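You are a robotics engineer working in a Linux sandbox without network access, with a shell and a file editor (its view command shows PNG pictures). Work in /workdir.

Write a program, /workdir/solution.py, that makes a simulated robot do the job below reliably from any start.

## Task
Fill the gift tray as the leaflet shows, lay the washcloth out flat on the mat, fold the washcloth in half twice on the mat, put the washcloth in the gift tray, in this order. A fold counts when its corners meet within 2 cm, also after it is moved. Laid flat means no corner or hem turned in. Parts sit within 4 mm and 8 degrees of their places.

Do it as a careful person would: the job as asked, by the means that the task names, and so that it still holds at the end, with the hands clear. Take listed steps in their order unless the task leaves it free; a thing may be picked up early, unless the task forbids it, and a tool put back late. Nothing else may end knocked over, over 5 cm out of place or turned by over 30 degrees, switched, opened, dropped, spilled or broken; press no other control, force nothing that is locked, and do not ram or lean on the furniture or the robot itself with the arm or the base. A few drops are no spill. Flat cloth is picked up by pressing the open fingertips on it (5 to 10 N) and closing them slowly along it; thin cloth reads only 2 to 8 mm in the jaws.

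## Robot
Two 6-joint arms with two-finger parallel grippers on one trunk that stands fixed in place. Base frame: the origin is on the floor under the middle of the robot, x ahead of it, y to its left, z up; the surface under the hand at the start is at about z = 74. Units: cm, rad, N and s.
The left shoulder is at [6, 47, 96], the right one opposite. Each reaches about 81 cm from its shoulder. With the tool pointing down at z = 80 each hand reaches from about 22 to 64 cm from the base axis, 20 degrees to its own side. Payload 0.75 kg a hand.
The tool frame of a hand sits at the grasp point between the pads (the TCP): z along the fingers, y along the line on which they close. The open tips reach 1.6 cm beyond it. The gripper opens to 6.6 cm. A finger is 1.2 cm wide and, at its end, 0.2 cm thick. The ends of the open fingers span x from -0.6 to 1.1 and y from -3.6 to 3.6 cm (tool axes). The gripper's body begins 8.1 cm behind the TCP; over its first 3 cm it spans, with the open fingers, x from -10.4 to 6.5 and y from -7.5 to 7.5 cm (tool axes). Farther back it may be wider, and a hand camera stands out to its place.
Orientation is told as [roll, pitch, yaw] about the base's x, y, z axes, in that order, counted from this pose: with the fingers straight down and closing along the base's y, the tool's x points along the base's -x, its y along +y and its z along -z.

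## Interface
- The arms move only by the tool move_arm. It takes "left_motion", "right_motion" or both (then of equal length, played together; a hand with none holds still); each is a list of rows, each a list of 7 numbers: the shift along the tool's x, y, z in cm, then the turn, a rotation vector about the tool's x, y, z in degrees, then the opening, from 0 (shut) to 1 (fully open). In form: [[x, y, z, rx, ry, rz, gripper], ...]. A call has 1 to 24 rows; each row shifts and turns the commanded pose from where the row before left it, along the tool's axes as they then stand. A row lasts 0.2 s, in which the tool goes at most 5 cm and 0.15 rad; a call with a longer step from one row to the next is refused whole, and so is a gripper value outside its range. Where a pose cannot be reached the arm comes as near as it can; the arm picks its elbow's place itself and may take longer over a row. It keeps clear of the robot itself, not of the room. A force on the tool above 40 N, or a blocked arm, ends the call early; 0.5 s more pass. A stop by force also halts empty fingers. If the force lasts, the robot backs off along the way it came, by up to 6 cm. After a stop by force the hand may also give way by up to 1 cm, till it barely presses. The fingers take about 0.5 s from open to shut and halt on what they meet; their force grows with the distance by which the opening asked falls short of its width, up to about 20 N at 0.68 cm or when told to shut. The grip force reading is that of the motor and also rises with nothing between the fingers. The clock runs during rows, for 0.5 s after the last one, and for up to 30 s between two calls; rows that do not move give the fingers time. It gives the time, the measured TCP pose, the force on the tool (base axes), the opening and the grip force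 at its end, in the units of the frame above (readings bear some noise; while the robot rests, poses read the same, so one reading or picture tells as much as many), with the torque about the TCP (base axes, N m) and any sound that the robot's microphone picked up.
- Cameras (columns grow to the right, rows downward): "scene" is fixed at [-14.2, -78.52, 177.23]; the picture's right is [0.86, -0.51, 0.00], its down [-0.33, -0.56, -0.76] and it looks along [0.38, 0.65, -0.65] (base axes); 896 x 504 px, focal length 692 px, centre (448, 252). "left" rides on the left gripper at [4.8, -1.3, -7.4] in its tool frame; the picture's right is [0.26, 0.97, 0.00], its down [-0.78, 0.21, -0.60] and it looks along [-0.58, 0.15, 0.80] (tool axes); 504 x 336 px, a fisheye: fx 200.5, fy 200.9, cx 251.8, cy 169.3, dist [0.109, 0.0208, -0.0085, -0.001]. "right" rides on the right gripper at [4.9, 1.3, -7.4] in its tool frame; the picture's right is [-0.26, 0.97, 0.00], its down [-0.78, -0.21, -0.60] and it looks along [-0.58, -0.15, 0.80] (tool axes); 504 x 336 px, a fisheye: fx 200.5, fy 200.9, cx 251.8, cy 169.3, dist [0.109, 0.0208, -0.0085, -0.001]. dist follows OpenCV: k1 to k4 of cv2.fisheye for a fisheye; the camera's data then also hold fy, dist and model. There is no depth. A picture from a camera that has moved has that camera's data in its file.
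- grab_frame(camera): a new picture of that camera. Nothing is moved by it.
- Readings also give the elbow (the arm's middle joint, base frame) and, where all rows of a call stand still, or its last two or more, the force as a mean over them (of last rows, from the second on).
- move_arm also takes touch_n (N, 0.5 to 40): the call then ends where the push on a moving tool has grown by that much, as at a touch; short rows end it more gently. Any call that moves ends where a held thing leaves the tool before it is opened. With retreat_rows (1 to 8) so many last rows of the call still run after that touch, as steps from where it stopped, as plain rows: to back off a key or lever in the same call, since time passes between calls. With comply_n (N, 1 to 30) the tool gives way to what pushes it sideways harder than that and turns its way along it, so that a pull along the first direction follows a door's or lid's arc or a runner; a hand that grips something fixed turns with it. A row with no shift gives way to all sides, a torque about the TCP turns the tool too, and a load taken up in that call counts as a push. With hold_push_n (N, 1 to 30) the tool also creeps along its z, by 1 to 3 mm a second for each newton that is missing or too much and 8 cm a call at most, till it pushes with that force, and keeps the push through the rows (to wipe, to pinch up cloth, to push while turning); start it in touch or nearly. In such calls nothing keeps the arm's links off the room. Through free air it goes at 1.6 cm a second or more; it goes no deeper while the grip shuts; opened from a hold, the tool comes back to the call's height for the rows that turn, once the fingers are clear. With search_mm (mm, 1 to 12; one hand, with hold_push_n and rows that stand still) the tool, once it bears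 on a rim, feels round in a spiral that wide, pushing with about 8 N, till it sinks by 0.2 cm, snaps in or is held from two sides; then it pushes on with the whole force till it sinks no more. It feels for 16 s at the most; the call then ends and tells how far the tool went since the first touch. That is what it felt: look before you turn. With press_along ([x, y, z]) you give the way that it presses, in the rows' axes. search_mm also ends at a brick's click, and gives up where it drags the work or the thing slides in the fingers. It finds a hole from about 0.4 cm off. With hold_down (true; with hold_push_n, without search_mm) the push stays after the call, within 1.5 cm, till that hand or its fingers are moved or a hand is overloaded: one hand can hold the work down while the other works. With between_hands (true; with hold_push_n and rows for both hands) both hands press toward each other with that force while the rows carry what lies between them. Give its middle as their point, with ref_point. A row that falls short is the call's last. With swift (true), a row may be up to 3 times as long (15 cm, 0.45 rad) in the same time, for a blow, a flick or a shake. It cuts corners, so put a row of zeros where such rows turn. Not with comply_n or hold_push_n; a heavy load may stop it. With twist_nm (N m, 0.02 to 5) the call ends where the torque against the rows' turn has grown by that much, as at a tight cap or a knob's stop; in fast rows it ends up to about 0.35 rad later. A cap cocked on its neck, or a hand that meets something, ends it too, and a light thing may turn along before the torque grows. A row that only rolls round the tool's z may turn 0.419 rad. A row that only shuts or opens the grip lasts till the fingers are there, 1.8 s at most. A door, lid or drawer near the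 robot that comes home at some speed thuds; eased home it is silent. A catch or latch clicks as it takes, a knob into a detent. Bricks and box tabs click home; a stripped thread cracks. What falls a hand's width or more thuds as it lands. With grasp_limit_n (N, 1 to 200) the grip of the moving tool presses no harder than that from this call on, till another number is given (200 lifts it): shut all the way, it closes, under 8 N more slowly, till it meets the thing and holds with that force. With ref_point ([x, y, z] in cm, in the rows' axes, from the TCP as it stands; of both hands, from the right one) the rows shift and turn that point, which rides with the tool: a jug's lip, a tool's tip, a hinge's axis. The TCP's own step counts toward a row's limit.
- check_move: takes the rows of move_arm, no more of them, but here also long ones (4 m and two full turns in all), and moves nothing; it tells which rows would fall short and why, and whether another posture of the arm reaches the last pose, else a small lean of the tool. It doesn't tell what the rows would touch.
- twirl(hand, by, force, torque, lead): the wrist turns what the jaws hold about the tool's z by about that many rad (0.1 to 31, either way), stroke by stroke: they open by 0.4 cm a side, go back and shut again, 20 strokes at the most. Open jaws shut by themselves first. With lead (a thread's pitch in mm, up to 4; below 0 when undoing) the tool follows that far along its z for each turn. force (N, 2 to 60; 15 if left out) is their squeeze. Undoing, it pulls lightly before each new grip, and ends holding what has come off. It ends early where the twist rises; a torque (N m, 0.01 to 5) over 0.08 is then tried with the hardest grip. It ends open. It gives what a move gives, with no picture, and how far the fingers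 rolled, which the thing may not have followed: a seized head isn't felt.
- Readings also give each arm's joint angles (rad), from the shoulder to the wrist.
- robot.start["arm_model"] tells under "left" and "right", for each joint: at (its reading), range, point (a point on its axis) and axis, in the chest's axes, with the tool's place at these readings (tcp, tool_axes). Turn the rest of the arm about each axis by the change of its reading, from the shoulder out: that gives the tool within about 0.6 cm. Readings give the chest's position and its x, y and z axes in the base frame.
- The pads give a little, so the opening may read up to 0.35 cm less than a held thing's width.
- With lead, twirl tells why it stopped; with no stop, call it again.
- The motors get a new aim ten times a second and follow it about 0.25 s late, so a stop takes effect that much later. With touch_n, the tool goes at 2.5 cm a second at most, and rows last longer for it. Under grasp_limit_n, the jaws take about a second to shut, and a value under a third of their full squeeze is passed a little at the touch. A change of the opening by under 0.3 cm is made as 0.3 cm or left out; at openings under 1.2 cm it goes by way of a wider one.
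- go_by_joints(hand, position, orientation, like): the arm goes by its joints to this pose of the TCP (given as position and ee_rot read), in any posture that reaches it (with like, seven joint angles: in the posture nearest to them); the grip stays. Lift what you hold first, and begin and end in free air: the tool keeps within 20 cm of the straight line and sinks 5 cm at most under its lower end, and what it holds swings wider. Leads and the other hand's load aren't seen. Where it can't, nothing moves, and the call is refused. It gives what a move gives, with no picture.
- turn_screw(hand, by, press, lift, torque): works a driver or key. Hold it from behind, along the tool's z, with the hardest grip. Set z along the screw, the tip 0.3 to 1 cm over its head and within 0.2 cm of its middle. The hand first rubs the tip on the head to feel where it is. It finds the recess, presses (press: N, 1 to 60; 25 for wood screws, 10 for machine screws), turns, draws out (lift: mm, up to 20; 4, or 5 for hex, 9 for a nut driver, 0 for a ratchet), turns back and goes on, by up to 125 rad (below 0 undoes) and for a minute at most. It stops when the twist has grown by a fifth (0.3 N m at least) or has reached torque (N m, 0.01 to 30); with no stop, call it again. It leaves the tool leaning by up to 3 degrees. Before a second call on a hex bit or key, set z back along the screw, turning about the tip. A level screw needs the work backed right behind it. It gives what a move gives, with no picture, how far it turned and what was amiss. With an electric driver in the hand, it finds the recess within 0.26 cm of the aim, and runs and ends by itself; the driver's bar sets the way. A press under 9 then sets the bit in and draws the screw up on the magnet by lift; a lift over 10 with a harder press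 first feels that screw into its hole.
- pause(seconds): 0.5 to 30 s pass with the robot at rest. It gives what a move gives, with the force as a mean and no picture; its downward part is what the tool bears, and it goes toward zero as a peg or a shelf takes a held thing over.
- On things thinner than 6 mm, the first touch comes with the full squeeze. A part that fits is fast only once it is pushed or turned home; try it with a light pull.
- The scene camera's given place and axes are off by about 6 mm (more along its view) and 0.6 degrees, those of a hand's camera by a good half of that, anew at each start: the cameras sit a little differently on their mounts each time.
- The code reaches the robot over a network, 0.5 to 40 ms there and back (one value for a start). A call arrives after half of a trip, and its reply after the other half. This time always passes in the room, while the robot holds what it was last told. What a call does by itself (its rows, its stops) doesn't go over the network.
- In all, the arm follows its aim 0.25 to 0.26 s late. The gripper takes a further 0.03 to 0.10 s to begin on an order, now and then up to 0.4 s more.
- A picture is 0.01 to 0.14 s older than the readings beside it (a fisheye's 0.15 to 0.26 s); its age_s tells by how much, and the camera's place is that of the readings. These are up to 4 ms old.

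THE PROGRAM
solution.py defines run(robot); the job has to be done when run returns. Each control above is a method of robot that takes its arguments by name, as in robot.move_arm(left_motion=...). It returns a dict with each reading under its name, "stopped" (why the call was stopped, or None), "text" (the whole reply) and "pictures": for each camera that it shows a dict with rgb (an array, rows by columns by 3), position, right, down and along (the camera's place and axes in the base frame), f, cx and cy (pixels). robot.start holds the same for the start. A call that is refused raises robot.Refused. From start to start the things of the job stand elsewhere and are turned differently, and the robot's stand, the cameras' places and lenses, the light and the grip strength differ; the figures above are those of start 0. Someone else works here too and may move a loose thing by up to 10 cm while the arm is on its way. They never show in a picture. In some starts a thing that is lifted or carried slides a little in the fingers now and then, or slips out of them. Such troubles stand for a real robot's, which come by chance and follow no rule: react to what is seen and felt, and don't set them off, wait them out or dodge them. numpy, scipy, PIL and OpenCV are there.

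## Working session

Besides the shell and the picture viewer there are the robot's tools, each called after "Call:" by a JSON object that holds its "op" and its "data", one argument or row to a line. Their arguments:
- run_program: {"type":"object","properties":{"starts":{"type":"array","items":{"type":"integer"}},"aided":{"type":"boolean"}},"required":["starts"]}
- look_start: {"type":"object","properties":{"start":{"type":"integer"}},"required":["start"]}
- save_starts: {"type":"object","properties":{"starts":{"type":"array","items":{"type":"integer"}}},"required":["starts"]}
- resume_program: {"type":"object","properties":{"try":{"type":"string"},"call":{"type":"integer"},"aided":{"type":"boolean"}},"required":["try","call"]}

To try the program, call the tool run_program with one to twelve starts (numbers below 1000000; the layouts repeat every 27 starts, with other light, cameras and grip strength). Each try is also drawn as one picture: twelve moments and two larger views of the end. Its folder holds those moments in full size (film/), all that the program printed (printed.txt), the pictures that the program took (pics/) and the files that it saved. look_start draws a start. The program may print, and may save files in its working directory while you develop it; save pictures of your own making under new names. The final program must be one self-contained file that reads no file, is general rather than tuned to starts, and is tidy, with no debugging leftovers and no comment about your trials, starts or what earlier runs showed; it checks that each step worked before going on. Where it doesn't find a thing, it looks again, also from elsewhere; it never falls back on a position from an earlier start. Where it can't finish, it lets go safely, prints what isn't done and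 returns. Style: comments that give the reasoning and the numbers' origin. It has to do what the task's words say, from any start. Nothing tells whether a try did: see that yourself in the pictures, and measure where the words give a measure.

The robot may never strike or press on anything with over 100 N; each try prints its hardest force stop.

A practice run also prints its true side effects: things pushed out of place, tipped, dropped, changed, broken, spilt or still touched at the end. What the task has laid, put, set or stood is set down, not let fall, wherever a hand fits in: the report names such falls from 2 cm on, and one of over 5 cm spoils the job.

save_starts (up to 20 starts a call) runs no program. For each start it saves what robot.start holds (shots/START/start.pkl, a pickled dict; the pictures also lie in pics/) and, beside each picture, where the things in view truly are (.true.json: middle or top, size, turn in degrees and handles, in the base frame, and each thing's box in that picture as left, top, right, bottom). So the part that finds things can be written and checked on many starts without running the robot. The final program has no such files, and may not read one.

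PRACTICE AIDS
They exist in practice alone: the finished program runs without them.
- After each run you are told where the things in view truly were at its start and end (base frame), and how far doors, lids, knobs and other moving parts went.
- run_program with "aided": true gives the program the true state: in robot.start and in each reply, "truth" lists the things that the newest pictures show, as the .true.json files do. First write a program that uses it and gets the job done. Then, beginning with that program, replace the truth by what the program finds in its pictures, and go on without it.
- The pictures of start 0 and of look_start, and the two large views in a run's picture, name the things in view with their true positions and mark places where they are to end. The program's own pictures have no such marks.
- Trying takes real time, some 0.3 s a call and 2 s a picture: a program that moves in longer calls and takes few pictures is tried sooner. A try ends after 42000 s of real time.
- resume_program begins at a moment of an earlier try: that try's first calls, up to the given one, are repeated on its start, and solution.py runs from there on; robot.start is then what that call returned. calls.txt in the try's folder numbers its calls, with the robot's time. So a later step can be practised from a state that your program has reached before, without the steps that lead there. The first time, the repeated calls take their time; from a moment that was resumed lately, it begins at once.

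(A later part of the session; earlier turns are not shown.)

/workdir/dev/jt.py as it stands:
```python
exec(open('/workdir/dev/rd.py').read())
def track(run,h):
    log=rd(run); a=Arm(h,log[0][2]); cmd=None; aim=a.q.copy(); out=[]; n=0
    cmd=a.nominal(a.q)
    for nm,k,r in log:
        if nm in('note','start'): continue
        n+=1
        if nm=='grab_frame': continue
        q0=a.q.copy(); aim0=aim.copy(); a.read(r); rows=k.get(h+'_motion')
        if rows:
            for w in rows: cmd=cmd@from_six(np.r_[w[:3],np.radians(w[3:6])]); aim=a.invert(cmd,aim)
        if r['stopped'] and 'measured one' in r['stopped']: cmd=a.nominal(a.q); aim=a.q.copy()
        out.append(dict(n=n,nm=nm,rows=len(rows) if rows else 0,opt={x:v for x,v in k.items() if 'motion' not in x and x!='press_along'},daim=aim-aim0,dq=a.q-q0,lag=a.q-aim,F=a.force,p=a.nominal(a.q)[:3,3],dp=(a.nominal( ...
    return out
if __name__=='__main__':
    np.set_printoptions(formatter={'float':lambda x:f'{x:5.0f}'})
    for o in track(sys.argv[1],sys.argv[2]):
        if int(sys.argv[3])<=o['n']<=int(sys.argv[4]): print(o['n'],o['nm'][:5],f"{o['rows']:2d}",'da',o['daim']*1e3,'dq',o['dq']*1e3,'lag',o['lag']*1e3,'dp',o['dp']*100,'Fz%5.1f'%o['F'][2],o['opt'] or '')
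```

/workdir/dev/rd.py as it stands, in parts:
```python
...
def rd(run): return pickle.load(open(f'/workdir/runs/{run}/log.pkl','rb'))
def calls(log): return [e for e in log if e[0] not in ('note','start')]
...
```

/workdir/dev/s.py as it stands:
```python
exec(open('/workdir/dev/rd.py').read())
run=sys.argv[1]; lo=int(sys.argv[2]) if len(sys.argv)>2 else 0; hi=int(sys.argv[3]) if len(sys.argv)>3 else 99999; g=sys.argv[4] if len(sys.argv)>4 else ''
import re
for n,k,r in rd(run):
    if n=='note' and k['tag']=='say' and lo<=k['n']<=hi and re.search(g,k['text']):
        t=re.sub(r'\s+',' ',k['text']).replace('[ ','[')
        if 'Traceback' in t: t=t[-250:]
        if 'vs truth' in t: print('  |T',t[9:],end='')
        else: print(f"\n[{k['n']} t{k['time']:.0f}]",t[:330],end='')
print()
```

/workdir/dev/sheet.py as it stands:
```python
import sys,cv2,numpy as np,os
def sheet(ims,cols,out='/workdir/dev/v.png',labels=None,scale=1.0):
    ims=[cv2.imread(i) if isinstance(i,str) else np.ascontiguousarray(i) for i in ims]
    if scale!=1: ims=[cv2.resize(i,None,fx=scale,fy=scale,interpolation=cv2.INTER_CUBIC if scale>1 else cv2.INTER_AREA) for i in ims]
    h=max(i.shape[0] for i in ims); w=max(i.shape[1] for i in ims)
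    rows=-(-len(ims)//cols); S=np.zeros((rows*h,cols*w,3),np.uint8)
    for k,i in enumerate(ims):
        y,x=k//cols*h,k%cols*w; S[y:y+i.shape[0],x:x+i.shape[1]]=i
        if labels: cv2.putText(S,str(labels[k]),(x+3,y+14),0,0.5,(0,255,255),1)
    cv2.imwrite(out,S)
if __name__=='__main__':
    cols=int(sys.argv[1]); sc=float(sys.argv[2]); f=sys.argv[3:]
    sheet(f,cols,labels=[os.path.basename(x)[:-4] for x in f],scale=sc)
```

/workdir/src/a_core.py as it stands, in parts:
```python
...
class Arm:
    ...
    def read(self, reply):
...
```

```bash
cd /workdir && cat src/e_bench.py
```

```text
# ---------------------------------------------------------------------------
# Looking for things, moving among them, taking them and setting them down
# ---------------------------------------------------------------------------

class Lost(Trouble):
    """A grasp or a placing failed; the hand is empty and the step can be tried anew."""


def hand_solids(width, margin):
    """Fingers and body of a hand; the camera stands out at the body's front."""
    return finger_solids(width, margin) + [
        box_solid((-10.4 - margin, -7.5 - margin, -25), (6.5 + margin, 7.5 + margin, -8.1 + margin)),
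        box_solid((2, -3.5, -12), (7.0 + margin, 3.5, -6.5 + margin))]


def inside(points, solids):
    return np.any([(points @ solid[:, :3].T <= solid[:, 3]).all(-1) for solid in solids], axis=0)


def backed(M, distance):
    return M @ pose((0, 0, -distance))


class Grip:
    """A way to hold a thing: a point between the fingertips in its frame, the
    direction (yaw) in which the jaws close, what they then read and how far they open
    before, a tilt about the line of closing, and how far the tips reach past the point."""

    def __init__(self, point, closing, width, opening, tilt=0.0, bite=0.0):
        R = rot(np.radians(tilt) * heading(closing)) @ spin(closing - 90) @ DOWN_AXES
        self.tool = pose(point - R @ (TIPS - UP * bite), R)
        self.width, self.opening, self.cost = width, opening, 0.0


# For each shape, best first: the height of the fingertips above its foot, the
# direction of closing, its width there and the opening. In its place the insert
# stands 1.1 cm above the rim, and the gifts have neighbours along x, but for the
# soap, which has the card along y. The tips end 1.3 cm or more above the insert.
GRIPS = {INSERT: [(2.1, 90, 5.8, 6.6)], REST: [(0.9, 90, 3.2, 5.0)],
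         CARD: [(4.6, 90, 0.25, 3.0), (4.6, 0, 6.0, 6.6)], SOAP: [(2.9, 0, 6.0, 6.6), (2.9, 90, 2.2, 4.2)],
         CANDLE: [(2.9, 90, 4.2, 6.2)], BOTTLE: [(3.3, 90, 3.2, 5.2)], BALM: [(3.6, 90, 1.7, 3.8)]}


def lean_of(M):
    """Degrees between a pose's z and the vertical."""
    return np.degrees(np.arccos(min(1.0, abs(M[2, 2]))))


def grips(shape, places):
    """The grips with level jaws and fingers from above at all of a thing's places,
    the most upright first. Past 50 degrees the hand's body would touch the table."""
    found = []
    for rank, (height, closing, width, opening) in enumerate(GRIPS[shape]):
        # On a thing that lies, the tips reach past its middle as far as the table allows.
        room = apply(places[0], UP * height)[2] - apply(places[0], shape.points)[:, 2].min()
        for flip, tilt in itertools.product((0, 180), range(-90, 91, 5)):
            lean = lean_of(places[0] @ Grip(UP * height, closing + flip, width, opening, tilt).tool)
            bite = min(0.9, room - 0.15 - np.sin(np.radians(lean))) * (lean_of(places[0]) > 45)
            grip = Grip(UP * height, closing + flip, width, opening, tilt, max(0.0, bite))
            tools = [place @ grip.tool for place in places]
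            grip.cost = max(map(lean_of, tools)) / 10 + 10 * rank
            if all(M[2, 2] < 0 and lean_of(M) <= 51 and abs(M[2, 1]) < 0.4 for M in tools):
                found.append(grip)
    return sorted(found, key=lambda grip: grip.cost)


# The arm strays by 2 to 3 mm even on a short way, and the seats leave 1.5 to 2 mm
# in all. So a part comes in tilted and short of its seat: its low side dips in,
# meets the far wall and draws the light tray along, till the high side drops in too.
# These slopes along x and y (degrees) dip the low side by 2 to 5 mm.
ENTRY_SLOPES = {INSERT: (1.5, 5), CARD: (4, 12), SOAP: (3, 8), CANDLE: (8, 8), BOTTLE: (9, 9), BALM: (12, 12)}
ENTRY_SHORT = 0.28


def entry_path(shape, way):
    """Poses of a part's foot, counted from the middle of its seat's rim, for a
    sweep in a level direction. What lies below the rim presses with 8 N per cm."""
    way = np.sign(way) if shape.period else unit(way)
    slope = np.radians(ENTRY_SLOPES[shape]) * way[:2]
    tilt = rot(np.cross(UP, np.r_[slope, 0]))
    dip = np.abs(slope) @ shape.size[:2] / 2
    # Across its slot the card has no width to dip: it must find the slot first.
    first = way * (0, 1, 0) if shape.period else way / 2
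    short, sweep = -ENTRY_SHORT * way, ENTRY_SHORT + 0.12
    return [pose(short + UP * (dip + 0.3), tilt), pose(short - UP * 0.15, tilt),
            pose(short + sweep * first - UP * 0.3, tilt), pose(short + sweep * way - UP * 0.45, tilt),
            pose(0.05 * way - UP * 0.9)]


class Bench(Body):
    """The robot with what it knows of its table."""

    def __init__(self, robot):
        super().__init__(robot)
        self.things = {shape: Thing(shape) for shape in (TRAY, INSERT, REST, CARD, SOAP, CANDLE, BOTTLE, BALM)}
        self.mat = None
        self.cloth_points = np.zeros((0, 3))

    def known(self, *but):
        return [thing for thing in self.things.values() if thing.offset is not None and thing not in but]

    def load(self, arm):
        return [thing for thing in self.known() if thing.rides_on(arm)]

    def floor(self, point):
        on_mat = np.abs(apply(inv(self.mat), point)[:2]).max() < MAT_HALF
        return MAT_TOP if on_mat else TABLE

    def other(self, arm):
        return self.right if arm is self.left else self.left

    def nearest(self, point):
        return self.left if point[1] > 0 else self.right

    # ---- moving

    def obstacles(self, *but):
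        return np.vstack([np.zeros((0, 3))] + [thing.points for thing in self.known(*but)])

    @staticmethod
    def clashes(M, solids, points):
        """Whether solids in the tool frame would hold any of the points at the pose M."""
        return inside(apply(inv(M), points[norm(points - M[:3, 3]) < 22]), solids).any()

    def solids(self, arm, width, margin):
        """The hand and a box round each thing that it carries, in the tool frame."""
        solids = hand_solids(width, margin)
        for thing in self.load(arm):
            to_thing = inv(thing.pose) @ arm.tool
            box = box_solid(thing.shape.low - margin, thing.shape.high + margin)
            solids.append(np.c_[box[:, :3] @ to_thing[:3, :3], box[:, 3] - box[:, :3] @ to_thing[:3, 3]])
        return solids

    def move(self, arm, *path, **options):
        arrived = super().move(arm, *path, **options)
        self.check_hold(arm)
        return arrived

    def travel(self, arm, goal, opening=None, speed=25.0):
        """Goes up, across and down to a pose. A load goes no higher than it takes to
        clear the things on the way: what slips from a low hand does not fall far."""
        self.make_way(self.other(arm), goal)
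        load, start = self.load(arm), arm.tool
        solids = self.solids(arm, max(arm.width, opening or 0), 0.8)
        points = np.vstack([self.obstacles(*load), self.cloth_points])
        lowest = min(start[2, 3], goal[2, 3]) if load else TABLE + 12
        for z in lowest + np.arange(0, 24):
            ends = [M if z <= M[2, 3] else arm.leaning(raised(M, z - M[2, 3])) for M in (start, goal)]
            joints = [arm.solve(M, WRIST_REACH + 0.7) for M in ends]
            if any(q is None for q in joints):
                continue
            way = [pose(ends[0][:3, 3] + share * (ends[1] - ends[0])[:3, 3],
                        arm.true(joints[0] + share * (joints[1] - joints[0]))[:3, :3])
                   for share in np.linspace(0, 1, 24)[1:-1]]
            if not any(self.clashes(M, solids, points) or arm.meets_plate(M) for M in way):
                break
        path = [M for M, plain in zip(ends, (start, goal)) if M is not plain] + [goal]
        if not self.move(arm, *path, speed=speed, opening=opening):
            raise Lost(f"the {arm.name} hand was stopped on its way")

    def parking(self, arm):
        return arm.reaching((30, arm.side * 38, 102), -arm.side * 50, 10)

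    def rise(self, arm):
        """Lifts a low hand straight up, clear of all that stands on the table."""
        above = arm.leaning(raised(arm.tool, TABLE + 13 - arm.tool[2, 3]))
        if arm.tool[2, 3] < TABLE + 11.5 and arm.can(above):
            self.move(arm, above)

    def make_way(self, arm, goal):
        """Parks a hand if it is within 32 cm of where the other one is going."""
        if arm.side * (arm.tool[1, 3] - goal[1, 3]) < 32 and norm(arm.tool[:3, 3] - self.parking(arm)[:3, 3]) > 3:
            self.rise(arm)
            self.move(arm, self.parking(arm), speed=25)

    # ---- looking

    def area(self):
        """The table within reach; it ends 70 cm either side of the mat."""
        middle = self.mat[1, 3]
        return (19, max(-72, middle - 66)), (68, min(60, middle + 66))

    def survey(self, turn=0.0):
        """Pictures of the whole table from three distances a side. A loaded hand stays."""
        arms = [arm for arm in self.arms if not self.load(arm)]
        views = [self.look(arm) for arm in self.arms if arm not in arms]
        for arm in arms:
            self.rise(arm)
        for x, z, tilt in ((26, 103, 0), (37, 104, 4), (45, 102, 16)):
            paths = {arm: [arm.reaching((x, arm.side * (31 - turn / 3), z), -arm.side * turn, tilt)] for arm in arms}
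            self.move_both(paths, 25, {arm: FULL_OPEN for arm in arms})
            views += [self.look(arm) for arm in arms]
        return views

    def views_of(self, arm, point, distance):
        """Pictures of a place from two sides, for depth."""
        views = []
        for turn, ahead in ((-35, 0), (35, 14)):
            M = arm.viewing(point, distance, arm.azimuth(point) + turn, 0, ahead)
            if M is not None:
                aside = shifted(M, heading(arm.azimuth(point) + 90) * turn * distance / 130)
                self.travel(arm, aside if arm.can(aside) else M, FULL_OPEN)
                views.append(self.look(arm))
        return views

    def spot(self, thing, views, area):
        """Searches pictures for a thing; True if it is there."""
        floors = [TABLE + 0.25]
        insert = self.things[INSERT]
        if thing.shape in POCKETS and insert.carrier is self.things[TRAY]:
            floors += [insert.pose[2, 3] + INSERT_TOP - depth for depth in (0, POCKET_DEPTH)]
        if thing.shape is CARD:
            floors.append(TABLE + 0.9)   # in its rest
        riders = [other for other in self.known() if other.rides_on(thing)]
        M = search(thing.shape, views, self.known(thing, *riders), area, floors)
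        if M is None:
            return False
        if thing.offset is not None and thing.shape.period < 360 and M[2, 2] > 0.9:
            # Of the turns that look alike, the one nearest to the last known is meant.
            change = yaw_of(thing.pose) - yaw_of(M)
            M = M @ upright(0, 0, 0, change - (wrap(change, 180) if thing.shape.period else 0))
        thing.settle(M, self.support(thing, M))
        return True

    def support(self, thing, M):
        """The thing that another one stands in, if any."""
        for shape in (INSERT, REST, TRAY) if thing.shape in POCKETS else (TRAY,) if thing.shape is INSERT else ():
            host = self.things[shape]
            if host.offset is not None and (np.abs(apply(inv(host.pose), M[:3, 3])[:2]) < shape.size[:2] / 2).all():
                return host
        return None

    def find(self, thing):
        """Looks for a thing round its last place, then over the whole table, twice."""
        if thing.offset is not None and not any(map(self.load, self.arms)):
            last = np.r_[thing.middle[:2], TABLE + 2]
            views = self.views_of(self.nearest(last), last, 30)
            low, high = self.area()
            if views and self.spot(thing, views, (np.maximum(last[:2] - 16, low), np.minimum(last[:2] + 16, high))):
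                return
        for turn in (0, 60):
            if self.spot(thing, self.survey(turn), self.area()):
                return
        raise Trouble(f"the {thing.name} was not found")

    def refit(self, thing, view, reach=9.0):
        """Corrects a thing's pose by a close picture; False if it is not about there."""
        if thing.shape is CARD and isinstance(thing.carrier, Thing):
            thing = thing.carrier   # seen from above, a standing card is a mere line
        held = isinstance(thing.carrier, Arm)
        M, share, count = fit_shape(thing.shape, thing.pose, [view], self.known(thing), reach,
                                    *((HELD, view.tool) if held else (RESTING, None)))
        say("refit", thing.name, "held" * held, to_six(inv(thing.pose) @ M) * [1, 1, 1, 57, 57, 57], round(share, 2), count)
        if share < 0.45 or count < 25:
            return False
        thing.settle(M, thing.carrier)
        return True

    # ---- taking and setting down

    def riders(self, thing):
        return [other for other in self.known() if other.rides_on(thing)]

    def top(self, thing):
        return max(other.points[:, 2].max() for other in [thing] + self.riders(thing))

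    def best_grip(self, arm, thing, *places):
        """The cheapest grip that suits all the places, or None. Leaning costs, and so
        does a wrist near the end of its roll, which leaves no room to correct."""
        points, best = self.obstacles(thing, *self.riders(thing)), None
        for grip in grips(thing.shape, places):
            tools = [place @ grip.tool for place in places]
            if best and grip.cost >= best.cost:
                break
            if not all(arm.can(M, backed(M, 4)) for M in tools):
                continue
            if any(self.clashes(M, hand_solids(grip.opening if M is tools[0] else grip.width + 0.8, 0.1), points)
                   for M in tools):
                continue
            roll = max(abs(arm.solve(M)[5]) for M in tools)
            grip.cost += roll / 10 + 10 * max(0.0, roll - 2.7)
            if not best or grip.cost < best.cost:
                best = grip
        return best

    def check_hold(self, arm):
        """Raises Lost if the thing in a hand has slipped out: the jaws have closed."""
        for thing in self.load(arm):
            if thing.carrier is arm and arm.width < 0.5 * thing.held_width:
                thing.settle(thing.pose, None)
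                raise Lost(f"the {thing.name} slipped out of the {arm.name} hand")

    def close_on(self, arm, thing, grip, limit=200):
        """Brings the jaws round a thing and shuts them. Returns the tool's target."""
        depth = self.top(thing) - apply(thing.pose @ grip.tool, TIPS)[2]
        self.travel(arm, arm.leaning(backed(thing.pose @ grip.tool, depth + 2.5)), grip.opening)
        # The last look comes as late as it can, for the thing may have been moved.
        if not self.refit(thing, self.look(arm)):
            raise Lost(f"the {thing.name} is no longer where it was")
        target = thing.pose @ grip.tool
        self.move(arm, backed(target, depth + 0.7), speed=10)
        self.creep(arm, backed(target, depth + 0.5), TIPS, 0.15, 2)
        self.move(arm, target, speed=7, free=False)
        say("take", thing.name, apply(inv(target), apply(arm.tool, TIPS)) - TIPS, arm.force)
        if abs(arm.tool[2, 3] - target[2, 3]) < 0.6:
            self.grip(arm, 0, limit)
            say("width", arm.width, arm.squeeze)
            # The pads give by up to 0.35 cm.
            if max(grip.width - 0.5, grip.width / 3) < arm.width < grip.width + 0.25:
                return target
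            self.grip(arm, grip.opening)
        self.move(arm, backed(target, depth + 2.0), speed=10)
        raise Lost(f"the {arm.name} hand missed the {thing.name}")

    def take(self, arm, thing, goal):
        """Grips a thing so that it can be set down at the goal, and lifts it clear."""
        grip = self.best_grip(arm, thing, thing.pose, goal)
        if grip is None:
            raise Lost(f"the {arm.name} hand has no grip on the {thing.name}")
        target = self.close_on(arm, thing, grip)
        # A thing that stands in a seat must leave it straight up.
        lift = 2.4 if thing.carrier in (self.things[REST], self.things[INSERT]) else 1.0
        # Closing centres the thing between the pads, and squares it to them.
        slide = (inv(arm.tool) @ target)[:3, 3] * (1, 0, 1)
        thing.settle(arm.tool @ pose(slide) @ inv(grip.tool), arm)
        thing.held_width = arm.width
        self.move(arm, raised(target, lift), speed=8)

    def let_go(self, arm, thing, carrier):
        """Opens the jaws by no more than neighbours allow, and backs off."""
        thing.settle(thing.pose, carrier)
        self.grip(arm, min(arm.width + 1.4, FULL_OPEN))
        self.move(arm, arm.leaning(backed(arm.tool, self.top(thing) - apply(arm.tool, TIPS)[2] + 2.5)), speed=12)

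    def hover(self, arm, thing, goal):
        """Carries a thing to a pose and sees how it now sits in the jaws."""
        self.travel(arm, goal @ inv(thing.offset), speed=18)
        view = self.look(arm)
        self.check_hold(arm)
        self.refit(thing, view) or self.refit(thing, view, 25.0)
        return view

    def set_down(self, arm, thing, goal):
        self.hover(arm, thing, raised(goal, 1.5))
        self.move(arm, raised(goal, -0.25) @ inv(thing.offset), speed=6, free=False)
        say("set down", thing.name, to_six(inv(goal) @ thing.pose), arm.force)
        self.let_go(arm, thing, None)
        thing.settle(shifted(goal, (thing.pose - goal)[:3, 3] * (1, 1, 0)), None)

    def lookout(self, arm, thing, mouth):
        """A place near a seat's mouth from where the held thing does not hide it."""
        solids, points = self.solids(arm, arm.width, 0.6), self.obstacles(thing)
        aside = 7.0 if thing.shape is INSERT else 4.0
        for offset in ((0, aside, 2.5), (0, -aside, 2.5), (0, aside, 6.5), (0, 0, 6.5), (0, 0, 2.5)):
            M = mouth @ pose(offset) @ inv(thing.offset)
            if arm.can(M) and not self.clashes(M, solids, points):
                break
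        return mouth @ pose(offset)

    def fit_in(self, arm, thing, host, seat, depth):
        """Puts a held thing into its seat (a pose in the host), so deep below a rim."""
        def mouth():
            return host.pose @ raised(seat, depth)

        def sunk():
            return -(inv(mouth()) @ thing.pose)[2, 3]

        def tell(tag):
            say(tag, to_six(inv(mouth()) @ thing.pose) * [1, 1, 1, 57, 57, 57], arm.force)

        for attempt in range(8):
            view = self.hover(arm, thing, self.lookout(arm, thing, mouth()))
            if not (self.refit(host, view) or self.refit(host, view, 25.0)):
                self.find(host)
            # The arm strays most along its reach, so the sweep goes that way, to and fro.
            inward = host.pose[:3, :3].T @ heading(arm.azimuth(mouth()[:3, 3]) + 180)
            for way in np.roll([inward, -inward], attempt, axis=0) * (1, 1, 0):
                way[1] = 1.0 if thing.shape is INSERT else way[1]   # toward the end wall, not the small stops
                path = [mouth() @ M @ inv(thing.offset) for M in entry_path(thing.shape, way)]
                if arm.can(*path):
                    break
            self.travel(arm, raised(path[0], 0.7), speed=12)
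            self.move(arm, path[0], speed=4)
            self.creep(arm, path[0], thing.offset[:3, 3], 0.15, 2)
            say("way", way)
            tell("over")
            self.move(arm, path[1], speed=2, free=False)
            tell("touch")
            self.move(arm, *path[2:-1], speed=0.6, free=False)
            tell("swept")
            self.move(arm, path[-1], speed=2, free=False)
            tell("level")
            if sunk() > 0.45:
                self.move(arm, raised(arm.tool, sunk() - depth - 0.25), speed=4, free=False)
                tell("seat")
                if sunk() > depth - 0.5:
                    self.let_go(arm, thing, host)
                    thing.settle(host.pose @ seat, host)
                    return
            self.move(arm, raised(arm.tool, sunk() + 1.0), speed=6)
        raise Trouble(f"the {thing.name} would not go into the {host.name}")

    def persist(self, thing, step, tries=5):
        """Runs a step on a thing; after a failed grasp it finds the thing and starts over."""
        for _ in range(tries):
            try:
                return step()
            except Lost as reason:
                say("LOST", reason)
                sought = thing.carrier if thing.carrier is self.things[REST] else thing
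                if not isinstance(sought.carrier, Arm):
                    self.find(sought)
        raise Trouble(f"the {thing.name} could not be handled")
```

```bash
cd /workdir && cat src/f_tray.py; cat dev/e7.py dev/log.py dev/build.sh
```

```text
# ---------------------------------------------------------------------------
# Filling the tray
# ---------------------------------------------------------------------------

GIFTS = (SOAP, CANDLE, BOTTLE, BALM)
CLOTH_PLACE = np.array([0.0, -3.3, TRAY_FLOOR])   # the middle of the tray's free part


def seat_of(shape):
    return BAY if shape is INSERT else pose((*POCKETS[shape], INSERT_TOP - POCKET_DEPTH))


class Packer(Bench):
    """Steps 1 to 5 of the leaflet."""

    def take_stock(self, views):
        """Finds all the rigid things, and the room that the cloth takes."""
        views = self.survey() + views
        low, high = self.area()
        tray, rest, card = (self.things[shape] for shape in (TRAY, REST, CARD))
        for shape in (TRAY, INSERT) + GIFTS:
            if not self.spot(self.things[shape], views, (low, high)):
                self.find(self.things[shape])
        # The tray looks the same from both ends, but the gifts leave the insert's bay free.
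        if np.mean([apply(inv(tray.pose), self.things[shape].middle)[1] for shape in GIFTS]) > 0:
            places = {shape: self.things[shape].pose for shape in GIFTS}
            tray.settle(tray.pose @ upright(0, 0, 0, 180), None)
            for shape, place in places.items():
                self.things[shape].settle(place, self.things[shape].carrier)
        for shape in GIFTS:
            self.face(self.things[shape], yaw_of(tray.pose))
        # The rest is of the tray's wood, so it is sought beside the tray.
        if not self.spot(rest, views, ((low[0], tray.points[:, 1].max() + 2), high)):
            self.find(rest)
        # The card stands 0.8 cm above the rest's foot, with its print (its -y) to the front.
        self.face(rest, -90)
        card.settle(rest.pose @ pose((0, 0, 0.8)), rest)
        self.cloth_points = cloth_hull(views, (low, high), self.known())

    @staticmethod
    def face(thing, yaw):
        """Of the turns of a standing thing that look alike, takes the nearest to a yaw."""
        if thing.pose[2, 2] > 0.9:
            change = yaw - yaw_of(thing.pose)
            turn = change - (wrap(change, thing.shape.period) if thing.shape.period else 0)
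            thing.settle(thing.pose @ upright(0, 0, 0, turn), thing.carrier)

    def tray_shift(self):
        """The least shift that takes the tray off the mat and brings all that is to be
        done in it within easy reach, but no nearer to the leaflet behind the mat."""
        tray, arm = self.things[TRAY].pose, self.right
        outline = apply(tray, TRAY.edges(None)[::3, :3])
        work = apply(tray, [(-8.3, 10.2, 0), (8.3, 10.2, 0), (-5, -8, 0), (5, -8, 0)])
        shifts = level_grid((-14, -24), (10, 8), 1.0, 0.0).reshape(-1, 3)
        for shift in shifts[np.argsort(norm(shifts))]:
            off_mat = np.abs(apply(inv(self.mat), outline + shift)[:, :2]).max(1).min() > MAT_HALF + 1
            in_reach = norm((work + shift - arm.shoulder)[:, :2]).max() < 55 and (work + shift)[:, 0].min() > 27
            if off_mat and in_reach and outline[:, 0].max() + shift[0] <= max(56, outline[:, 0].max()):
                return shift
        return np.zeros(3)

    def clear_mat(self):
        """Draws the tray aside by its wall, if it is in the way or out of reach."""
        tray, arm = self.things[TRAY], self.right
        shift = self.tray_shift()
        say("tray shift", shift)
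        if norm(shift) < 1.5:
            return
        shift = shift + unit(shift)   # the arm trails, and the tray may turn a little
        points, way = self.obstacles(tray), tray.pose[:3, :3].T @ unit(shift)
        choices = []
        for *point, dx, dy, _ in polyline(rectangle(0, 0, 20.6, 27.0, TRAY_RIM - 1.2), 0.5):
            beside_stop = abs(point[1] - 6.9) < 2
            if beside_stop or min(10.3 - abs(point[0]), 13.5 - abs(point[1]), key=lambda gap: gap < 0.1) < 2:
                continue
            for flip in (90, 270):
                grip = Grip(np.array(point), bearing((dx, dy)) + flip, 0.6, 2.6)
                M = tray.pose @ grip.tool
                # Drawn along a line through its middle, the tray does not turn.
                cost = abs(np.cross(point, way)[2]) + 3 * (point @ way < 0) + abs(wrap(yaw_of(M) - 180)) / 200
                choices.append((cost, len(choices), grip, M))
        for _, _, grip, M in sorted(choices):
            if arm.can(M, backed(M, 4), shifted(M, shift)) and not self.clashes(M, hand_solids(grip.opening, 0.3), points):
                break
        else:
            raise Trouble("the tray cannot be drawn off the mat")
        self.drag(arm, tray, grip, shift)
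        self.find(tray)
        if norm(self.tray_shift()) > 2.5:
            raise Lost("the tray is not yet clear of the mat")

    def drag(self, arm, thing, grip, shift, limit=200):
        """Draws a thing, with what it stands in, over the table."""
        target = self.close_on(arm, thing, grip, limit)
        self.move(arm, shifted(target, shift), speed=6, free=False)
        base = thing.carrier or thing
        base.settle(shifted(base.pose, (arm.tool - target)[:3, 3] * (1, 1, 0)), None)
        self.let_go(arm, thing, thing.carrier)

    def shove(self, thing, goal):
        """Pushes a block on its long side with both fingers. They lean so that the
        hand stays on the side away from the robot's plate, where it has room."""
        arm = self.left
        way = thing.pose[:3, 1] * np.sign(thing.pose[:3, 1] @ (goal - thing.pose)[:3, 3])
        outward = way * np.sign(way[0])

        def behind(place, gap):
            point = place[:3, 3] - way * (thing.shape.size[1] / 2 + 1.0 + gap) + UP * thing.shape.size[2] * 0.6
            return arm.hand(point, bearing(outward), 30, bearing(-outward), TIPS)

        self.travel(arm, raised(behind(thing.pose, 0), 5), min(FULL_OPEN, 0.6 * thing.shape.size[0]))
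        if not self.refit(thing, self.look(arm)):
            raise Lost(f"the {thing.name} is no longer where it was")
        end = shifted(thing.pose, (goal - thing.pose)[:3, 3] @ way * way)
        start = behind(thing.pose, 0.6)
        self.move(arm, raised(start, 2), start, behind(end, -0.4), speed=5, free=False)
        self.move(arm, raised(behind(end, 0.5), 5), speed=10)
        thing.settle(end, None)
        self.find(thing)

    def free_at(self, thing, place, margin):
        """Whether a thing would stand there with so much room round it."""
        points = np.vstack([self.obstacles(thing, *self.riders(thing)), self.cloth_points])
        own = apply(place, thing.shape.points[::7])
        return cdist(own[:, :2], points[:, :2]).min() > margin

    def meeting_place(self, arm, thing, stance, next_grip):
        """A free place between the arms where one of them can set a thing down in a
        stance, so that both this grip and the next are easy; None if there is none."""
        def stretch(spot):
            return max(norm(spot - side.shoulder[:2]) for side in self.arms) + 8 / (spot[0] - 26)

        found = []
        for x, y in sorted(itertools.product(range(30, 47, 4), range(-16, 9, 4)), key=stretch):
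            for turn in (0, 30, -30, 60, -60, 90, -90, 120, -120, 150, -150, 180):
                place = upright(x, y, self.floor((x, y, 0)), yaw_of(thing.pose) + turn) @ stance
                first = self.free_at(thing, place, 3.5) and self.best_grip(arm, thing, thing.pose, place)
                second = first and next_grip(place)
                if second:
                    found.append((first.cost + second.cost + abs(turn) / 300, len(found), place))
                    if found[-1][0] < 0.8:
                        return place
            if len(found) > 5:
                break
        return min(found)[2] if found else None

    def carry(self, arm, thing, goal):
        if thing.carrier is not arm:
            self.take(arm, thing, goal)
        self.set_down(arm, thing, goal)

    def off_plate(self, thing):
        """Gets the insert or the rest out from beside the plate, where no hand can close on it."""
        outward = thing.pose[:3, 1] * np.sign(thing.pose[0, 1])
        place = shifted(thing.pose, outward * max(1.5, 27.3 - thing.pose[0, 3]))
        if thing.shape is REST:
            # There is no room for the fingers behind it, but its card can be held, gently, by the edges.
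            card = self.things[CARD]
            grip = self.best_grip(self.left, card, card.pose, place @ card.offset)
            if grip is None:
                raise Trouble("the card rest cannot be reached")
            self.drag(self.left, card, grip, (place - thing.pose)[:3, 3], 8)
            return
        if not (self.free_at(thing, place, 0.8) and self.best_grip(self.left, thing, place)):
            self.persist(self.things[REST], lambda: self.bring(CARD))
        if not self.best_grip(self.left, thing, thing.pose):
            self.shove(thing, place)

    def bring(self, shape):
        """Passes a part on till the right hand can take it straight to its seat.
        The card cannot stand alone, so it comes in its rest."""
        thing, goal = self.things[shape], self.things[TRAY].pose @ BAY
        goal = goal if shape is INSERT else goal @ seat_of(shape)
        load = thing.carrier if thing.carrier is self.things[REST] else thing

        def last_grip(place):
            return self.best_grip(self.right, thing, place @ inv(load.pose) @ thing.pose, goal)

        grip = thing.carrier is self.right or last_grip(load.pose)
        if grip is True or grip and grip.cost < 6:
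            return
        if load.shape is REST and self.rest_home is None:
            self.rest_home = load.pose
        if load.shape in (INSERT, REST) and load.carrier is None and not any(
                self.best_grip(arm, load, load.pose) for arm in self.arms):
            self.off_plate(load)
        for arm in [load.carrier] if load.carrier in self.arms else self.arms:
            place = self.best_grip(arm, load, load.pose) and self.meeting_place(arm, load, np.eye(4), last_grip)
            if place is not None:
                return self.carry(arm, load, place)
        raise Trouble(f"the {thing.name} cannot be brought within reach")

    def seated(self, shape, views):
        """Whether pictures show a part within 3 mm and 6 degrees of its seat."""
        thing, host = self.things[shape], self.things[TRAY if shape is INSERT else INSERT]
        seat = host.pose @ seat_of(shape)
        M, share, _ = fit_shape(shape, seat, views, self.known(thing), 6.0, (0.5, 0.5, 0.3, 0.05, 0.05, 0.1))
        miss = to_six(inv(seat) @ M)
        say("seated", shape.name, miss * [1, 1, 1, 57, 57, 57], round(share, 2))
        return share > 0.4 and norm(miss[:2]) < 0.3 and abs(miss[2]) < 0.45 and norm(miss[3:]) < np.radians(6)

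    def pack(self, shape):
        """Takes a part with the right hand and puts it into its seat."""
        arm, thing, tray = self.right, self.things[shape], self.things[TRAY]
        host = tray if shape is INSERT else self.things[INSERT]
        self.bring(shape)
        if thing.carrier is not arm:
            self.take(arm, thing, host.pose @ seat_of(shape))
        self.fit_in(arm, thing, host, seat_of(shape), TRAY_RIM - TRAY_FLOOR if shape is INSERT else POCKET_DEPTH)
        view = self.look(arm)
        for support in {tray: 0, host: 0}:
            self.refit(support, view, 14.0)
        if not self.seated(shape, [view]) and not self.seated(shape, self.views_of(arm, thing.middle, 22)):
            raise Lost(f"the {thing.name} is not in its seat")

    def return_rest(self):
        """Puts the rest back where it stood; the last bit toward the plate it is pushed."""
        rest, home = self.things[REST], self.rest_home
        if home is not None and norm((rest.pose - home)[:2, 3]) > 6.5:
            outward = home[:3, 1] * np.sign(home[0, 1])
            self.carry(self.left, rest, shifted(home, outward * max(0.0, 27.3 - home[0, 3])))
        if home is not None and norm((rest.pose - home)[:2, 3]) > 2.5:
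            self.shove(rest, home)

    def fill_tray(self):
        things = self.things
        self.rest_home = None
        self.persist(things[TRAY], self.clear_mat)
        for shape in (INSERT, CARD) + GIFTS:
            self.persist(things[shape], lambda: self.pack(shape))
        self.persist(things[REST], self.return_rest)
TN={'tray':'gift tray','insert':'wooden insert','candle':'lavender candle','bottle':'bath salts bottle','lip balm':'lip balm','soap':'honey soap','card':'gift card','card rest':'card rest'}
def tpose(name):
    a = LOG.truth[TN[name]]; return G @ upright(*a['centre'], a['yaw']) @ pose((0, 0, -a['size'][2] / 2))
def audit(p, tag):
    o = []
    for t in p.known():
        if TN[t.name] in LOG.truth:
            e = to_six(inv(tpose(t.name)) @ t.pose); o.append(f'{t.name[:6]} {e[0]:.2f},{e[1]:.2f},{e[2]:.2f},{np.degrees(e[5]):.0f}d')
    say('audit', tag, ' | '.join(o))
_refit = Bench.refit
def refit(self, thing, view, reach=9.0):
    ok = _refit(self, thing, view, reach)
    if TN[thing.name] in LOG.truth and LOG.truth[TN[thing.name]].get('tilt', 0) < 3:
        e = to_six(inv(tpose(thing.name)) @ thing.pose); say('   vs truth', e[:3], round(np.degrees(e[5]), 1))
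    return ok
Bench.refit = refit
def main(robot):
    global G
    p = Packer(robot); p.mat, views = calibrate(p)
    LOG.note('cal', mat=p.mat, errors={a.name: a.errors for a in p.arms}, mounts={a.name: a.mounts for a in p.arms})
    G = p.mat @ inv(upright(*LOG.truth['mat']['top'], 0))
    p.take_stock(views); audit(p, 'stock')
    p.fill_tray(); audit(p, 'end')
run = logged(main)


# ---- development only: logging wrapper ----
import pickle, traceback
np.set_printoptions(precision=2, suppress=True, linewidth=200)
class Logged:
    def __init__(s, robot):
        s.r = robot; s.start = robot.start; s.Refused = robot.Refused; s.log = [('start', {}, robot.start)]
        s.truth = {a['name'] + ('_goal' if 'top' in a and a['name'] == 'gift tray' else ''): a for a in robot.start.get('truth') or []}
        s.time = 0; s.n = 0
    def __getattr__(s, name):
        f = getattr(s.r, name)
        def g(**k):
            r = f(**k); s.n += 1; s.log.append((name, k, r)); s.time = r.get('time', s.time)
            for a in r.get('truth') or []:
                s.truth[a['name'] + ('_goal' if 'top' in a and a['name'] == 'gift tray' else '')] = a
            if r.get('stopped'): s.note('say', text='STOP ' + str(r['stopped']))
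            if 'out of reach' in r['text']: s.note('say', text='SHORT ' + str([l for l in r['text'].split(chr(10)) if 'out of reach' in l]))
            return r
        return g
    def note(s, tag, **k): s.log.append(('note', dict(tag=tag, n=s.n, time=s.time, **k), {}))
    def save(s): pickle.dump(s.log, open('log.pkl', 'wb'))
LOG = None
_look = Body.look
def _logged_look(self, arm):
    v = _look(self, arm)
    LOG.note('view', arm=arm.name, q=v.q, errors=arm.errors.copy(), mounts=list(arm.mounts), width=arm.width, camera=v.camera, tool=v.tool, colour=self.table_colour[arm.name])
    return v
Body.look = _logged_look
def say(*a): LOG.note('say', text=' '.join(map(str, a)))
def logged(main):
    def run(robot):
        global LOG
        LOG = Logged(robot); t0 = time.time()
        try: main(LOG)
        except Exception as e: LOG.note('say', text=traceback.format_exc()); print('EXC', repr(e))
        finally:
            LOG.save(); print('sim', LOG.time, 'real', round(time.time() - t0), 'cpu', round(time.process_time()))
    return run
def TP(name):
    a = LOG.truth[name]; return upright(*a['centre'], a.get('yaw', 0))
#!/bin/bash
cd /workdir; cat src/[a-y]_*.py dev/log.py dev/xc.py "$@" > solution.py; python3 -c "import ast;ast.parse(open('solution.py').read())" && python3 -m pyflakes solution.py 2>/dev/null | head
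```

```bash
cd /workdir && cat dev/rd.py dev/show.py dev/ov.py; cat dev/xc.py | head -60; python3 dev/jt.py 010_start54 left 60 75 2>/dev/null | head -30
```

```text
import sys,pickle,glob; sys.path.insert(0,'/workdir/dev')
import os
SRC=sorted(glob.glob('/workdir/src/[a-y]_*.py'))
exec(''.join(open(f).read() for f in SRC))
from sheet import sheet
np.set_printoptions(precision=2,suppress=True,linewidth=200)
def rd(run): return pickle.load(open(f'/workdir/runs/{run}/log.pkl','rb'))
def calls(log): return [e for e in log if e[0] not in ('note','start')]
def tdict(tr): return {a['name']+('_goal' if 'top' in a and a['name']=='gift tray' else ''):a for a in tr or []}
def views(log, final=True):
    """Views of a log; calibration pictures get the final calibration"""
    st=log[0][2]; arms={h:Arm(h,st) for h in ('left','right')}; out=[]; tr=tdict(st.get('truth'))
    cal=[k for n,k,r in log if n=='note' and k['tag']=='cal']
    for n,k,r in log:
        if r.get('truth'): tr={**tr,**tdict(r['truth'])}
        if n=='grab_frame': pic=r['pictures'][k['camera']]
        if n=='note' and k['tag']=='view':
            a=arms[k['arm']]; a.q=k['q']; a.errors=k['errors']; a.mounts=k['mounts']; a.width=k['width']
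            if final and cal and k['n']<=cal[0]['n']: a.errors=cal[0]['errors'][a.name]; a.mounts=cal[0]['mounts'][a.name]
            v=View(pic,a.tool@a.mount(),a); v.balance(k['colour']); v.truth=tr; v.n=k['n']; v.width=a.width; out.append(v)
    return out
def bgr(v): return np.uint8(v.rgb[:,:,::-1]).copy()
def TPv(v,name): a=v.truth[name]; return upright(*a['centre'],a.get('yaw',0))
def rectify(v,F,xr,yr,res,z=0):
    X,Y=np.meshgrid(np.arange(xr[0],xr[1],res),np.arange(yr[1],yr[0],-res))
    uv=v.project(apply(F,np.stack([X,Y,np.full_like(X,z)],-1))).astype(np.float32)
    return cv2.remap(bgr(v),uv[...,0],uv[...,1],cv2.INTER_CUBIC)
def says(run, grep=''):
    for n,k,r in rd(run):
        if n=='note' and k['tag']=='say' and grep in k['text']: print(f"[{k['n']} t{k['time']:.0f}]",k['text'])
def shots(log):
    """(call number, camera, picture, scene tag)"""
    out=[]; n=0
    for i,(nm,k,r) in enumerate(log):
        if nm in('note','start'): continue
        n+=1
        if nm=='grab_frame':
            nx=log[i+1][1] if i+1<len(log) else {}
            out.append((n,k['camera'],r['pictures'][k['camera']],nx.get('name','')))
    return out
def crop(p,P,half=130):
    C=inv(camera_pose(p)); c=apply(C,P); u=np.array([p['cx'],p['cy']])+p['f']*c[:2]/c[2]; h=int(half*140/c[2])
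    im=cv2.getRectSubPix(np.ascontiguousarray(p['rgb'][:,:,::-1]),(3*h,2*h),tuple(map(float,u))); return cv2.resize(im,(504,336),interpolation=cv2.INTER_CUBIC)
def film(run,lo=0,hi=9999,cams=('scene','left','right'),cols=5,scale=0.75,P=(40,0,85),half=130,out='/workdir/dev/v.png',show=True):
    S=[s for s in shots(rd(run)) if lo<=s[0]<=hi and s[1] in cams]
    ims=[crop(p,P,half) if c=='scene' else p['rgb'][:,:,::-1] for n,c,p,t in S]; lab=[f'{run[-2:]} {n} {c[0]} {t}' for n,c,p,t in S]
    if show: sheet(ims,cols,labels=lab,scale=scale,out=out)
    return ims,lab
TN={'tray':'gift tray','insert':'wooden insert','candle':'lavender candle','bottle':'bath salts bottle','lip balm':'lip balm','soap':'honey soap','card':'gift card','card rest':'card rest'}
SHAPES=[TRAY,INSERT,CANDLE,BOTTLE,BALM,SOAP,CARD,REST]
def calG(log):
    cal=[k for n,k,r in log if n=='note' and k['tag']=='cal'][0]
    for n,k,r in log:
        t=tdict(r.get('truth'))
        if 'mat' in t: return cal['mat']@inv(upright(*t['mat']['top'],0))
def truepose(tr,sh,G):
    a=tr[TN[sh.name]]; return G@upright(*a['centre'],a['yaw'])@pose((0,0,-a['size'][2]/2))
exec(open('/workdir/dev/rd.py').read())
# usage: show.py cols scale run:n,n,n run:n ...   (pictures at or just before call n)
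cols=int(sys.argv[1]); sc=float(sys.argv[2]); ims=[]; lab=[]
for a in sys.argv[3:]:
    run,ns=a.split(':'); S=shots(rd(run))
    for n in ns.split(','):
        if '-' in n: lo,hi=map(int,n.split('-')); L=[s for s in S if lo<=s[0]<=hi]
        else: L=[[s for s in S if s[0]<=int(n)][-1]]
        for s in L: ims.append(cv2.resize(s[2]['rgb'][:,:,::-1],(504,336))); lab.append(f'{run[-7:]} {s[0]} {s[1][0]} {s[3]}')
sheet(ims,cols,labels=lab,scale=sc)
exec(open('/workdir/dev/rd.py').read())
# overlay of true edges: ov.py shape cols scale run:n,n
sh={s.name.split()[-1]:s for s in SHAPES}[sys.argv[1]]; ims=[]; lab=[]
for a in sys.argv[4:]:
    run,ns=a.split(':'); log=rd(run); G=calG(log); V=views(log)
    for n in ns.split(','):
        v=[v for v in V if v.n<=int(n)][-1]; im=bgr(v)
        try:
            T=truepose(v.truth,sh,G)
            for u in v.project(apply(T,visible_edges(sh,T,v,[])[:,:3])): cv2.circle(im,tuple(int(round(x)) for x in u),0,(0,0,255),-1)
        except KeyError: pass
        ims.append(im); lab.append(f'{run[-2:]} {v.n}')
sheet(ims,int(sys.argv[2]),labels=lab,scale=float(sys.argv[3]))
# ---- shared aided helpers ----
LAYOUT = {(37.8,-21.3):0,(40.0,-38.2):1,(42.8,-43.3):2,(38.8,-28.6):3,(55.7,-30.6):4,(45.0,-24.3):5,(36.4,-34.5):6,(44.0,-43.5):7,(47.2,-35.2):8,(44.5,-37.8):9,(44.6,-36.6):10,(34.9,-35.0):11,(55.2,-41.1):12,(52.0,-37.7):13,(40.7,-28.6):14,(43.8,-26.4):15,(46.8,-44.6):16,(45.4,-29.7):17,(37.3,-45.2):18,(37.4,-45.6):19,(45.6,-44.9):20,(45.2,-51.8):21,(45.4,-45.3):22,(44.0,-23.1):23,(54.1,-34.1):24,(39.1,-32.8):25,(44.0,-46.5):26}
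def layout():
    c = LOG.truth['gift tray']['centre'][:2]
    return LAYOUT[min(LAYOUT, key=lambda k: norm(np.array(k) - c))]
def near(yaw, to, period=180): return to + wrap(yaw - to, period)
def viewing(arm, point, distance, yaw, tilt=0.0, ahead=8.0):
    point = np.array(point, float)
    for t in range(int(tilt), 80, 3):
        M = arm.hand(point, yaw, t)
        d = M[:3, :3] @ np.array([-np.sin(np.radians(ahead)), 0, np.cos(np.radians(ahead))])
        M[:3, 3] = point - distance * d - M[:3, :3] @ arm.mount()[:3, 3]
        if arm.solve(M) is not None: return M
    raise Trouble('no view')
def start_aided(robot):
    global G, MAT
    b = Body(robot); MAT, views = calibrate(b)
    LOG.note('cal', mat=MAT, errors={a.name: a.errors for a in b.arms}, mounts={a.name: a.mounts for a in b.arms})
    G = MAT @ inv(upright(*LOG.truth['mat']['top'], 0))
    return b
def scene(b, tag, show=True):
    if b.moved: b.pause()
    b.robot.grab_frame(camera='scene'); w = LOG.truth['washcloth']; LOG.note('scene', name=tag)
    C = apply(G, w['own_corners'])
    if show: say(tag, (C - MAT[:3, 3]).round(1).tolist(), w['lies_open'])
    return C
60 move_  1 da [    0   -48    -1     3    42    -2] dq [    1   -31     2     1    41     2] lag [   -2    12    -9    -4    -1    -1] dp [  -31     4    81] Fz -2.9 
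61 move_  0 da [    0     0     0     0     0     0] dq [    1    -4    -0     3     1    -1] lag [   -1     8    -9    -1     0    -2] dp [    4    -7    11] Fz -1.8 
62 move_ 13 da [  869   589 -1184    25   596   855] dq [  863   577 -1153     8   581   862] lag [   -7    -4    22   -18   -14     5] dp [ -221 -3974    54] Fz  0.3 
63 pause  0 da [    0     0     0     0     0     0] dq [    0     2    -3    -0     1     0] lag [   -7    -2    19   -18   -13     5] dp [    2    -4    -3] Fz  0.0 {'seconds': 0.5}
65 move_  2 da [  -17    45   -41     1   -15   -32] dq [   -6    46   -57    -3     6   -21] lag [    4    -0     3   -22     8    17] dp [   77   -69   -94] Fz  3.4 
66 move_  2 da [    0     0     0     0     0     0] dq [   -0     0    -1    -0     1    -1] lag [    4     0     2   -22     8    15] dp [    3     0    -0] Fz  0.1 {'grasp_limit_n': 200}
67 move_  6 da [   -4  -149   -95    -2   236     1] dq [   -5  -114  -103    -0   240    -2] lag [    3    35    -6   -21    12    11] dp [   23     3   897] Fz -1.9 
68 move_ 18 da [ -820  -556  1316   154  -223  1005] dq [ -825  -609  1312   171  -231   995] lag [   -2   -19    -9    -5     3     1] dp [ -883  3900  -301] Fz  0.5 
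69 pause  0 da [    0     0     0     0     0     0] dq [    0     4     1     0    -6    -1] lag [   -2   -15    -8    -4    -3     0] dp [    0    -0   -14] Fz  1.8 {'seconds': 0.5}
71 move_ 17 da [  -46   245  -136   -26  -105   -40] dq [  -34   243  -116   -16   -70   -28] lag [   11   -16    12     5    33    13] dp [  263    40  -465] Fz 19.2 
72 move_  5 da [   -1  -201    24     0   151    45] dq [  -10  -181     2    -9   119    26] lag [    2     4   -11    -4     0    -7] dp [   75     1   481] Fz -0.6 
73 move_ 11 da [  423  -397  -301  -148   180  -501] dq [  422  -393  -282  -152   179  -483] lag [    1     8     8    -8    -1    12] dp [  403 -1008  1612] Fz -2.2 
74 pause  0 da [    0     0     0     0     0     0] dq [   -0    -1    -1     1    -2    -1] lag [    1     8     8    -7    -3    10] dp [    3    -4     3] Fz  0.1 {'seconds': 0.5}
```

```bash
cd /workdir && ls runs; python3 dev/s.py 010_start54 0 150 'take|LOST|width|tray shift' | head -20; cat dev/t_find.py
```

```text
003_start0
004_start15
004_start16
004_start2
005_start0
005_start3
006_start1
006_start13
006_start16
006_start18
006_start2
006_start20
006_start22
006_start26
007_start1
007_start13
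007_start16
007_start18
007_start2
007_start20
007_start22
007_start24
007_start26
007_start4
008_start3
008_start7
009_start1
009_start12
009_start2
009_start7
010_start54
010_start57
010_start60
010_start66
010_start72
010_start73
010_start74
010_start78

[36 t30] tray shift [0. -5. 0.]
[41 t41] take tray [0.29 -0.2 -0.01] [0.4 -0.3 0.5]
[42 t42] width 0.58 32.9
[58 t63] take card rest [0.22 0.49 -0.04] [0.6 -0.5 1.7]
[59 t64] width 3.1 32.9
[85 t106] take insert [-0.28 1.28 -0.97] [-4.1 4.6 31.1]
[86 t107] LOST the left hand missed the insert
[99 t127] take insert [-0.23 1. -0.95] [-4.7 6.8 33.3]
[100 t129] LOST the left hand missed the insert
[113 t149] take insert [0.04 0.57 -0.97] [-3.9 8.4 37.6]
[114 t150] LOST the left hand missed the insert
[127 t171] take insert [-0.09 0.22 -0.19] [-0.4 -0.1 1.4]
[128 t172] width 5.72 32.9
[130 t175] LOST the insert slipped out of the left hand
[143 t195] take insert [0.12 0.22 -0.51] [-0.3 0.7 1.6]
[144 t196] width 5.72 32.9
exec(open('/workdir/dev/rd.py').read())
runs=sys.argv[1:] or ['005_start0','005_start3','008_start3','008_start7']+[f'007_start{s}' for s in (1,2,13,16,18,20,22,26,4,24)]
for run in runs:
    log=rd(run); G=calG(log); V=views(log); tr=V[11].truth; V=V[12:28] if '005' in run else V[:12]; o=[]
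    for sh in SHAPES:
        if sh is CARD or TN[sh.name] not in tr: continue
        t0=time.time(); search.last=(0,0); M=search(sh,V,[],((19,-66),(66,58))); T=truepose(tr,sh,G)
        if M is None: o.append(f'{sh.name[:4]} NONE {np.round(search.last,2)}'); continue
        e=apply(M,sh.middle)-apply(T,sh.middle); a=wrap(yaw_of(M)-yaw_of(T),sh.period) if sh.period else 0
        o.append(f'{sh.name[:4]} {e[0]:.1f},{e[1]:.1f},{e[2]:.1f} {a:.0f}d{"" if M[2,2]>.9 else " LYING"} {search.last[0]:.2f}/{search.last[1]:.2f}'+(f' {time.time()-t0:.1f}s' if run==runs[0] else ''))
    print(run[-7:],' | '.join(o))
```

```bash
cd /workdir && python3 dev/jt.py 010_start54 left 78 86; python3 - <<'E'
exec(open('/workdir/dev/rd.py').read())
log=rd('010_start54'); C=calls(log)
for n in (80,82,83,84,85,126,127):
    nm,k,r=C[n-1]
    print(n,nm,r.get('left_position'),r.get('left_ee_rot'),r.get('left_joint angles'),r.get('left_elbow'))
print(log[0][2]['arm_model']['left']['range'])
print(C[82][2]['text'])
E
python3 dev/show.py 3 0.8 010_start57:3,15,27,29,31,33
```

```text
79 move_ 16 da [  280   458   276   156  -724 -1632] dq [  279   456   266   147  -722 -1620] lag [    4   -17    -1    -3    -2     4] dp [  120  -789 -1697] Fz  0.6 
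80 pause  0 da [    0     0     0     0     0     0] dq [    1     5     1     1    -8     2] lag [    6   -12     1    -2   -10     6] dp [    3    -2   -13] Fz  0.9 {'seconds': 0.5}
82 move_  1 da [   23    69     9    33   -78   -38] dq [    9    76     7    37   -79   -44] lag [   -9    -5    -2     2   -11     1] dp [    6   -38  -185] Fz -0.6 
83 move_  1 da [    1    -1     1     1   -10    -1] dq [    2     3    -0     6    -8   -11] lag [   -8    -1    -3     7   -10   -10] dp [    9   -10    -7] Fz  0.4 
84 move_  1 da [    1   -14    -0    -7    -0     6] dq [    1    -4     0   -11     4     6] lag [   -8     9    -2     3    -5    -9] dp [   -4     8     8] Fz -1.7 
85 move_  2 da [    4    80     5    32   -62   -29] dq [    0    36     0    12   -42   -11] lag [  -12   -34    -7   -17    16     9] dp [   23    -3   -85] Fz 31.1 
86 move_  2 da [  -27  -138   -13   -52   130    46] dq [  -18   -95    -4   -30   110    26] lag [   -3     9     2     5    -5   -12] dp [  -36    46   229] Fz -1.6 
80 pause [28.54, 40.36, 81.47] [-0.012, -0.091, -1.515] [0.209, 0.003, 0.0, 2.531, 0.161, 0.602, -1.44] [11.89, 45.7, 125.98]
82 move_arm [28.6, 39.98, 79.62] [-0.014, -0.098, -1.529] [0.218, 0.079, 0.0, 2.536, 0.197, 0.524, -1.484] [14.1, 45.2, 125.39]
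83 move_arm [28.69, 39.88, 79.55] [-0.009, -0.101, -1.536] [0.22, 0.082, 0.0, 2.538, 0.202, 0.515, -1.494] [14.2, 45.21, 125.39]
84 move_arm [28.65, 39.96, 79.63] [-0.009, -0.096, -1.541] [0.222, 0.077, 0.0, 2.538, 0.19, 0.52, -1.485] [14.01, 45.19, 125.49]
85 move_arm [28.88, 39.93, 78.78] [-0.003, -0.096, -1.538] [0.222, 0.115, 0.0, 2.538, 0.204, 0.476, -1.499] [15.11, 44.91, 125.12]
126 move_arm [27.6, 40.12, 79.31] [-0.028, -0.093, -1.543] [0.223, 0.075, 0.0, 2.562, 0.195, 0.517, -1.492] [13.99, 45.19, 125.51]
127 move_arm [27.88, 39.96, 77.99] [-0.021, -0.096, -1.535] [0.227, 0.134, 0.0, 2.562, 0.223, 0.452, -1.511] [15.73, 44.79, 124.89]
[[-3.05433, 3.05433], [-1.81514, 1.22173], [0.0, 0.0], [0.03491, 3.10669], [-3.05433, 3.05433], [-1.8326, 2.19911], [-3.05433, 3.05433]]
time: 104.4
left_position: [28.69, 39.88, 79.55]
left_ee_rot: [-0.009, -0.101, -1.536]
left_contact_force: [0.2, -0.2, 0.4]
left_ft_torque: [0.01, 0.01, -0.03]
left_gripper_width: 6.59
left_gripper_force: 0.0
left_joint angles: [0.22, 0.082, 0.0, 2.538, 0.202, 0.515, -1.494]
left_elbow: [14.2, 45.21, 125.39]
right_position: [29.91, -37.76, 102.23]
right_ee_rot: [-0.082, -0.18, 0.871]
right_contact_force: [1.0, 0.5, -0.1]
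right_ft_torque: [0.05, 0.0, 0.02]
right_gripper_width: 6.59
right_gripper_force: 0.0
right_joint angles: [0.356, -0.463, 0.0, 2.157, 0.017, 1.251, -0.513]
right_elbow: [-1.61, -49.79, 125.51]
left joints allow a turn about the tool's z of: [1.571, -4.538]
chest position: [0.02, -0.0, 96.01]
chest axes: [[1.0, 0.0, 0.0], [0.0, 1.0, 0.0], [0.0, 0.0, 1.0]]
```

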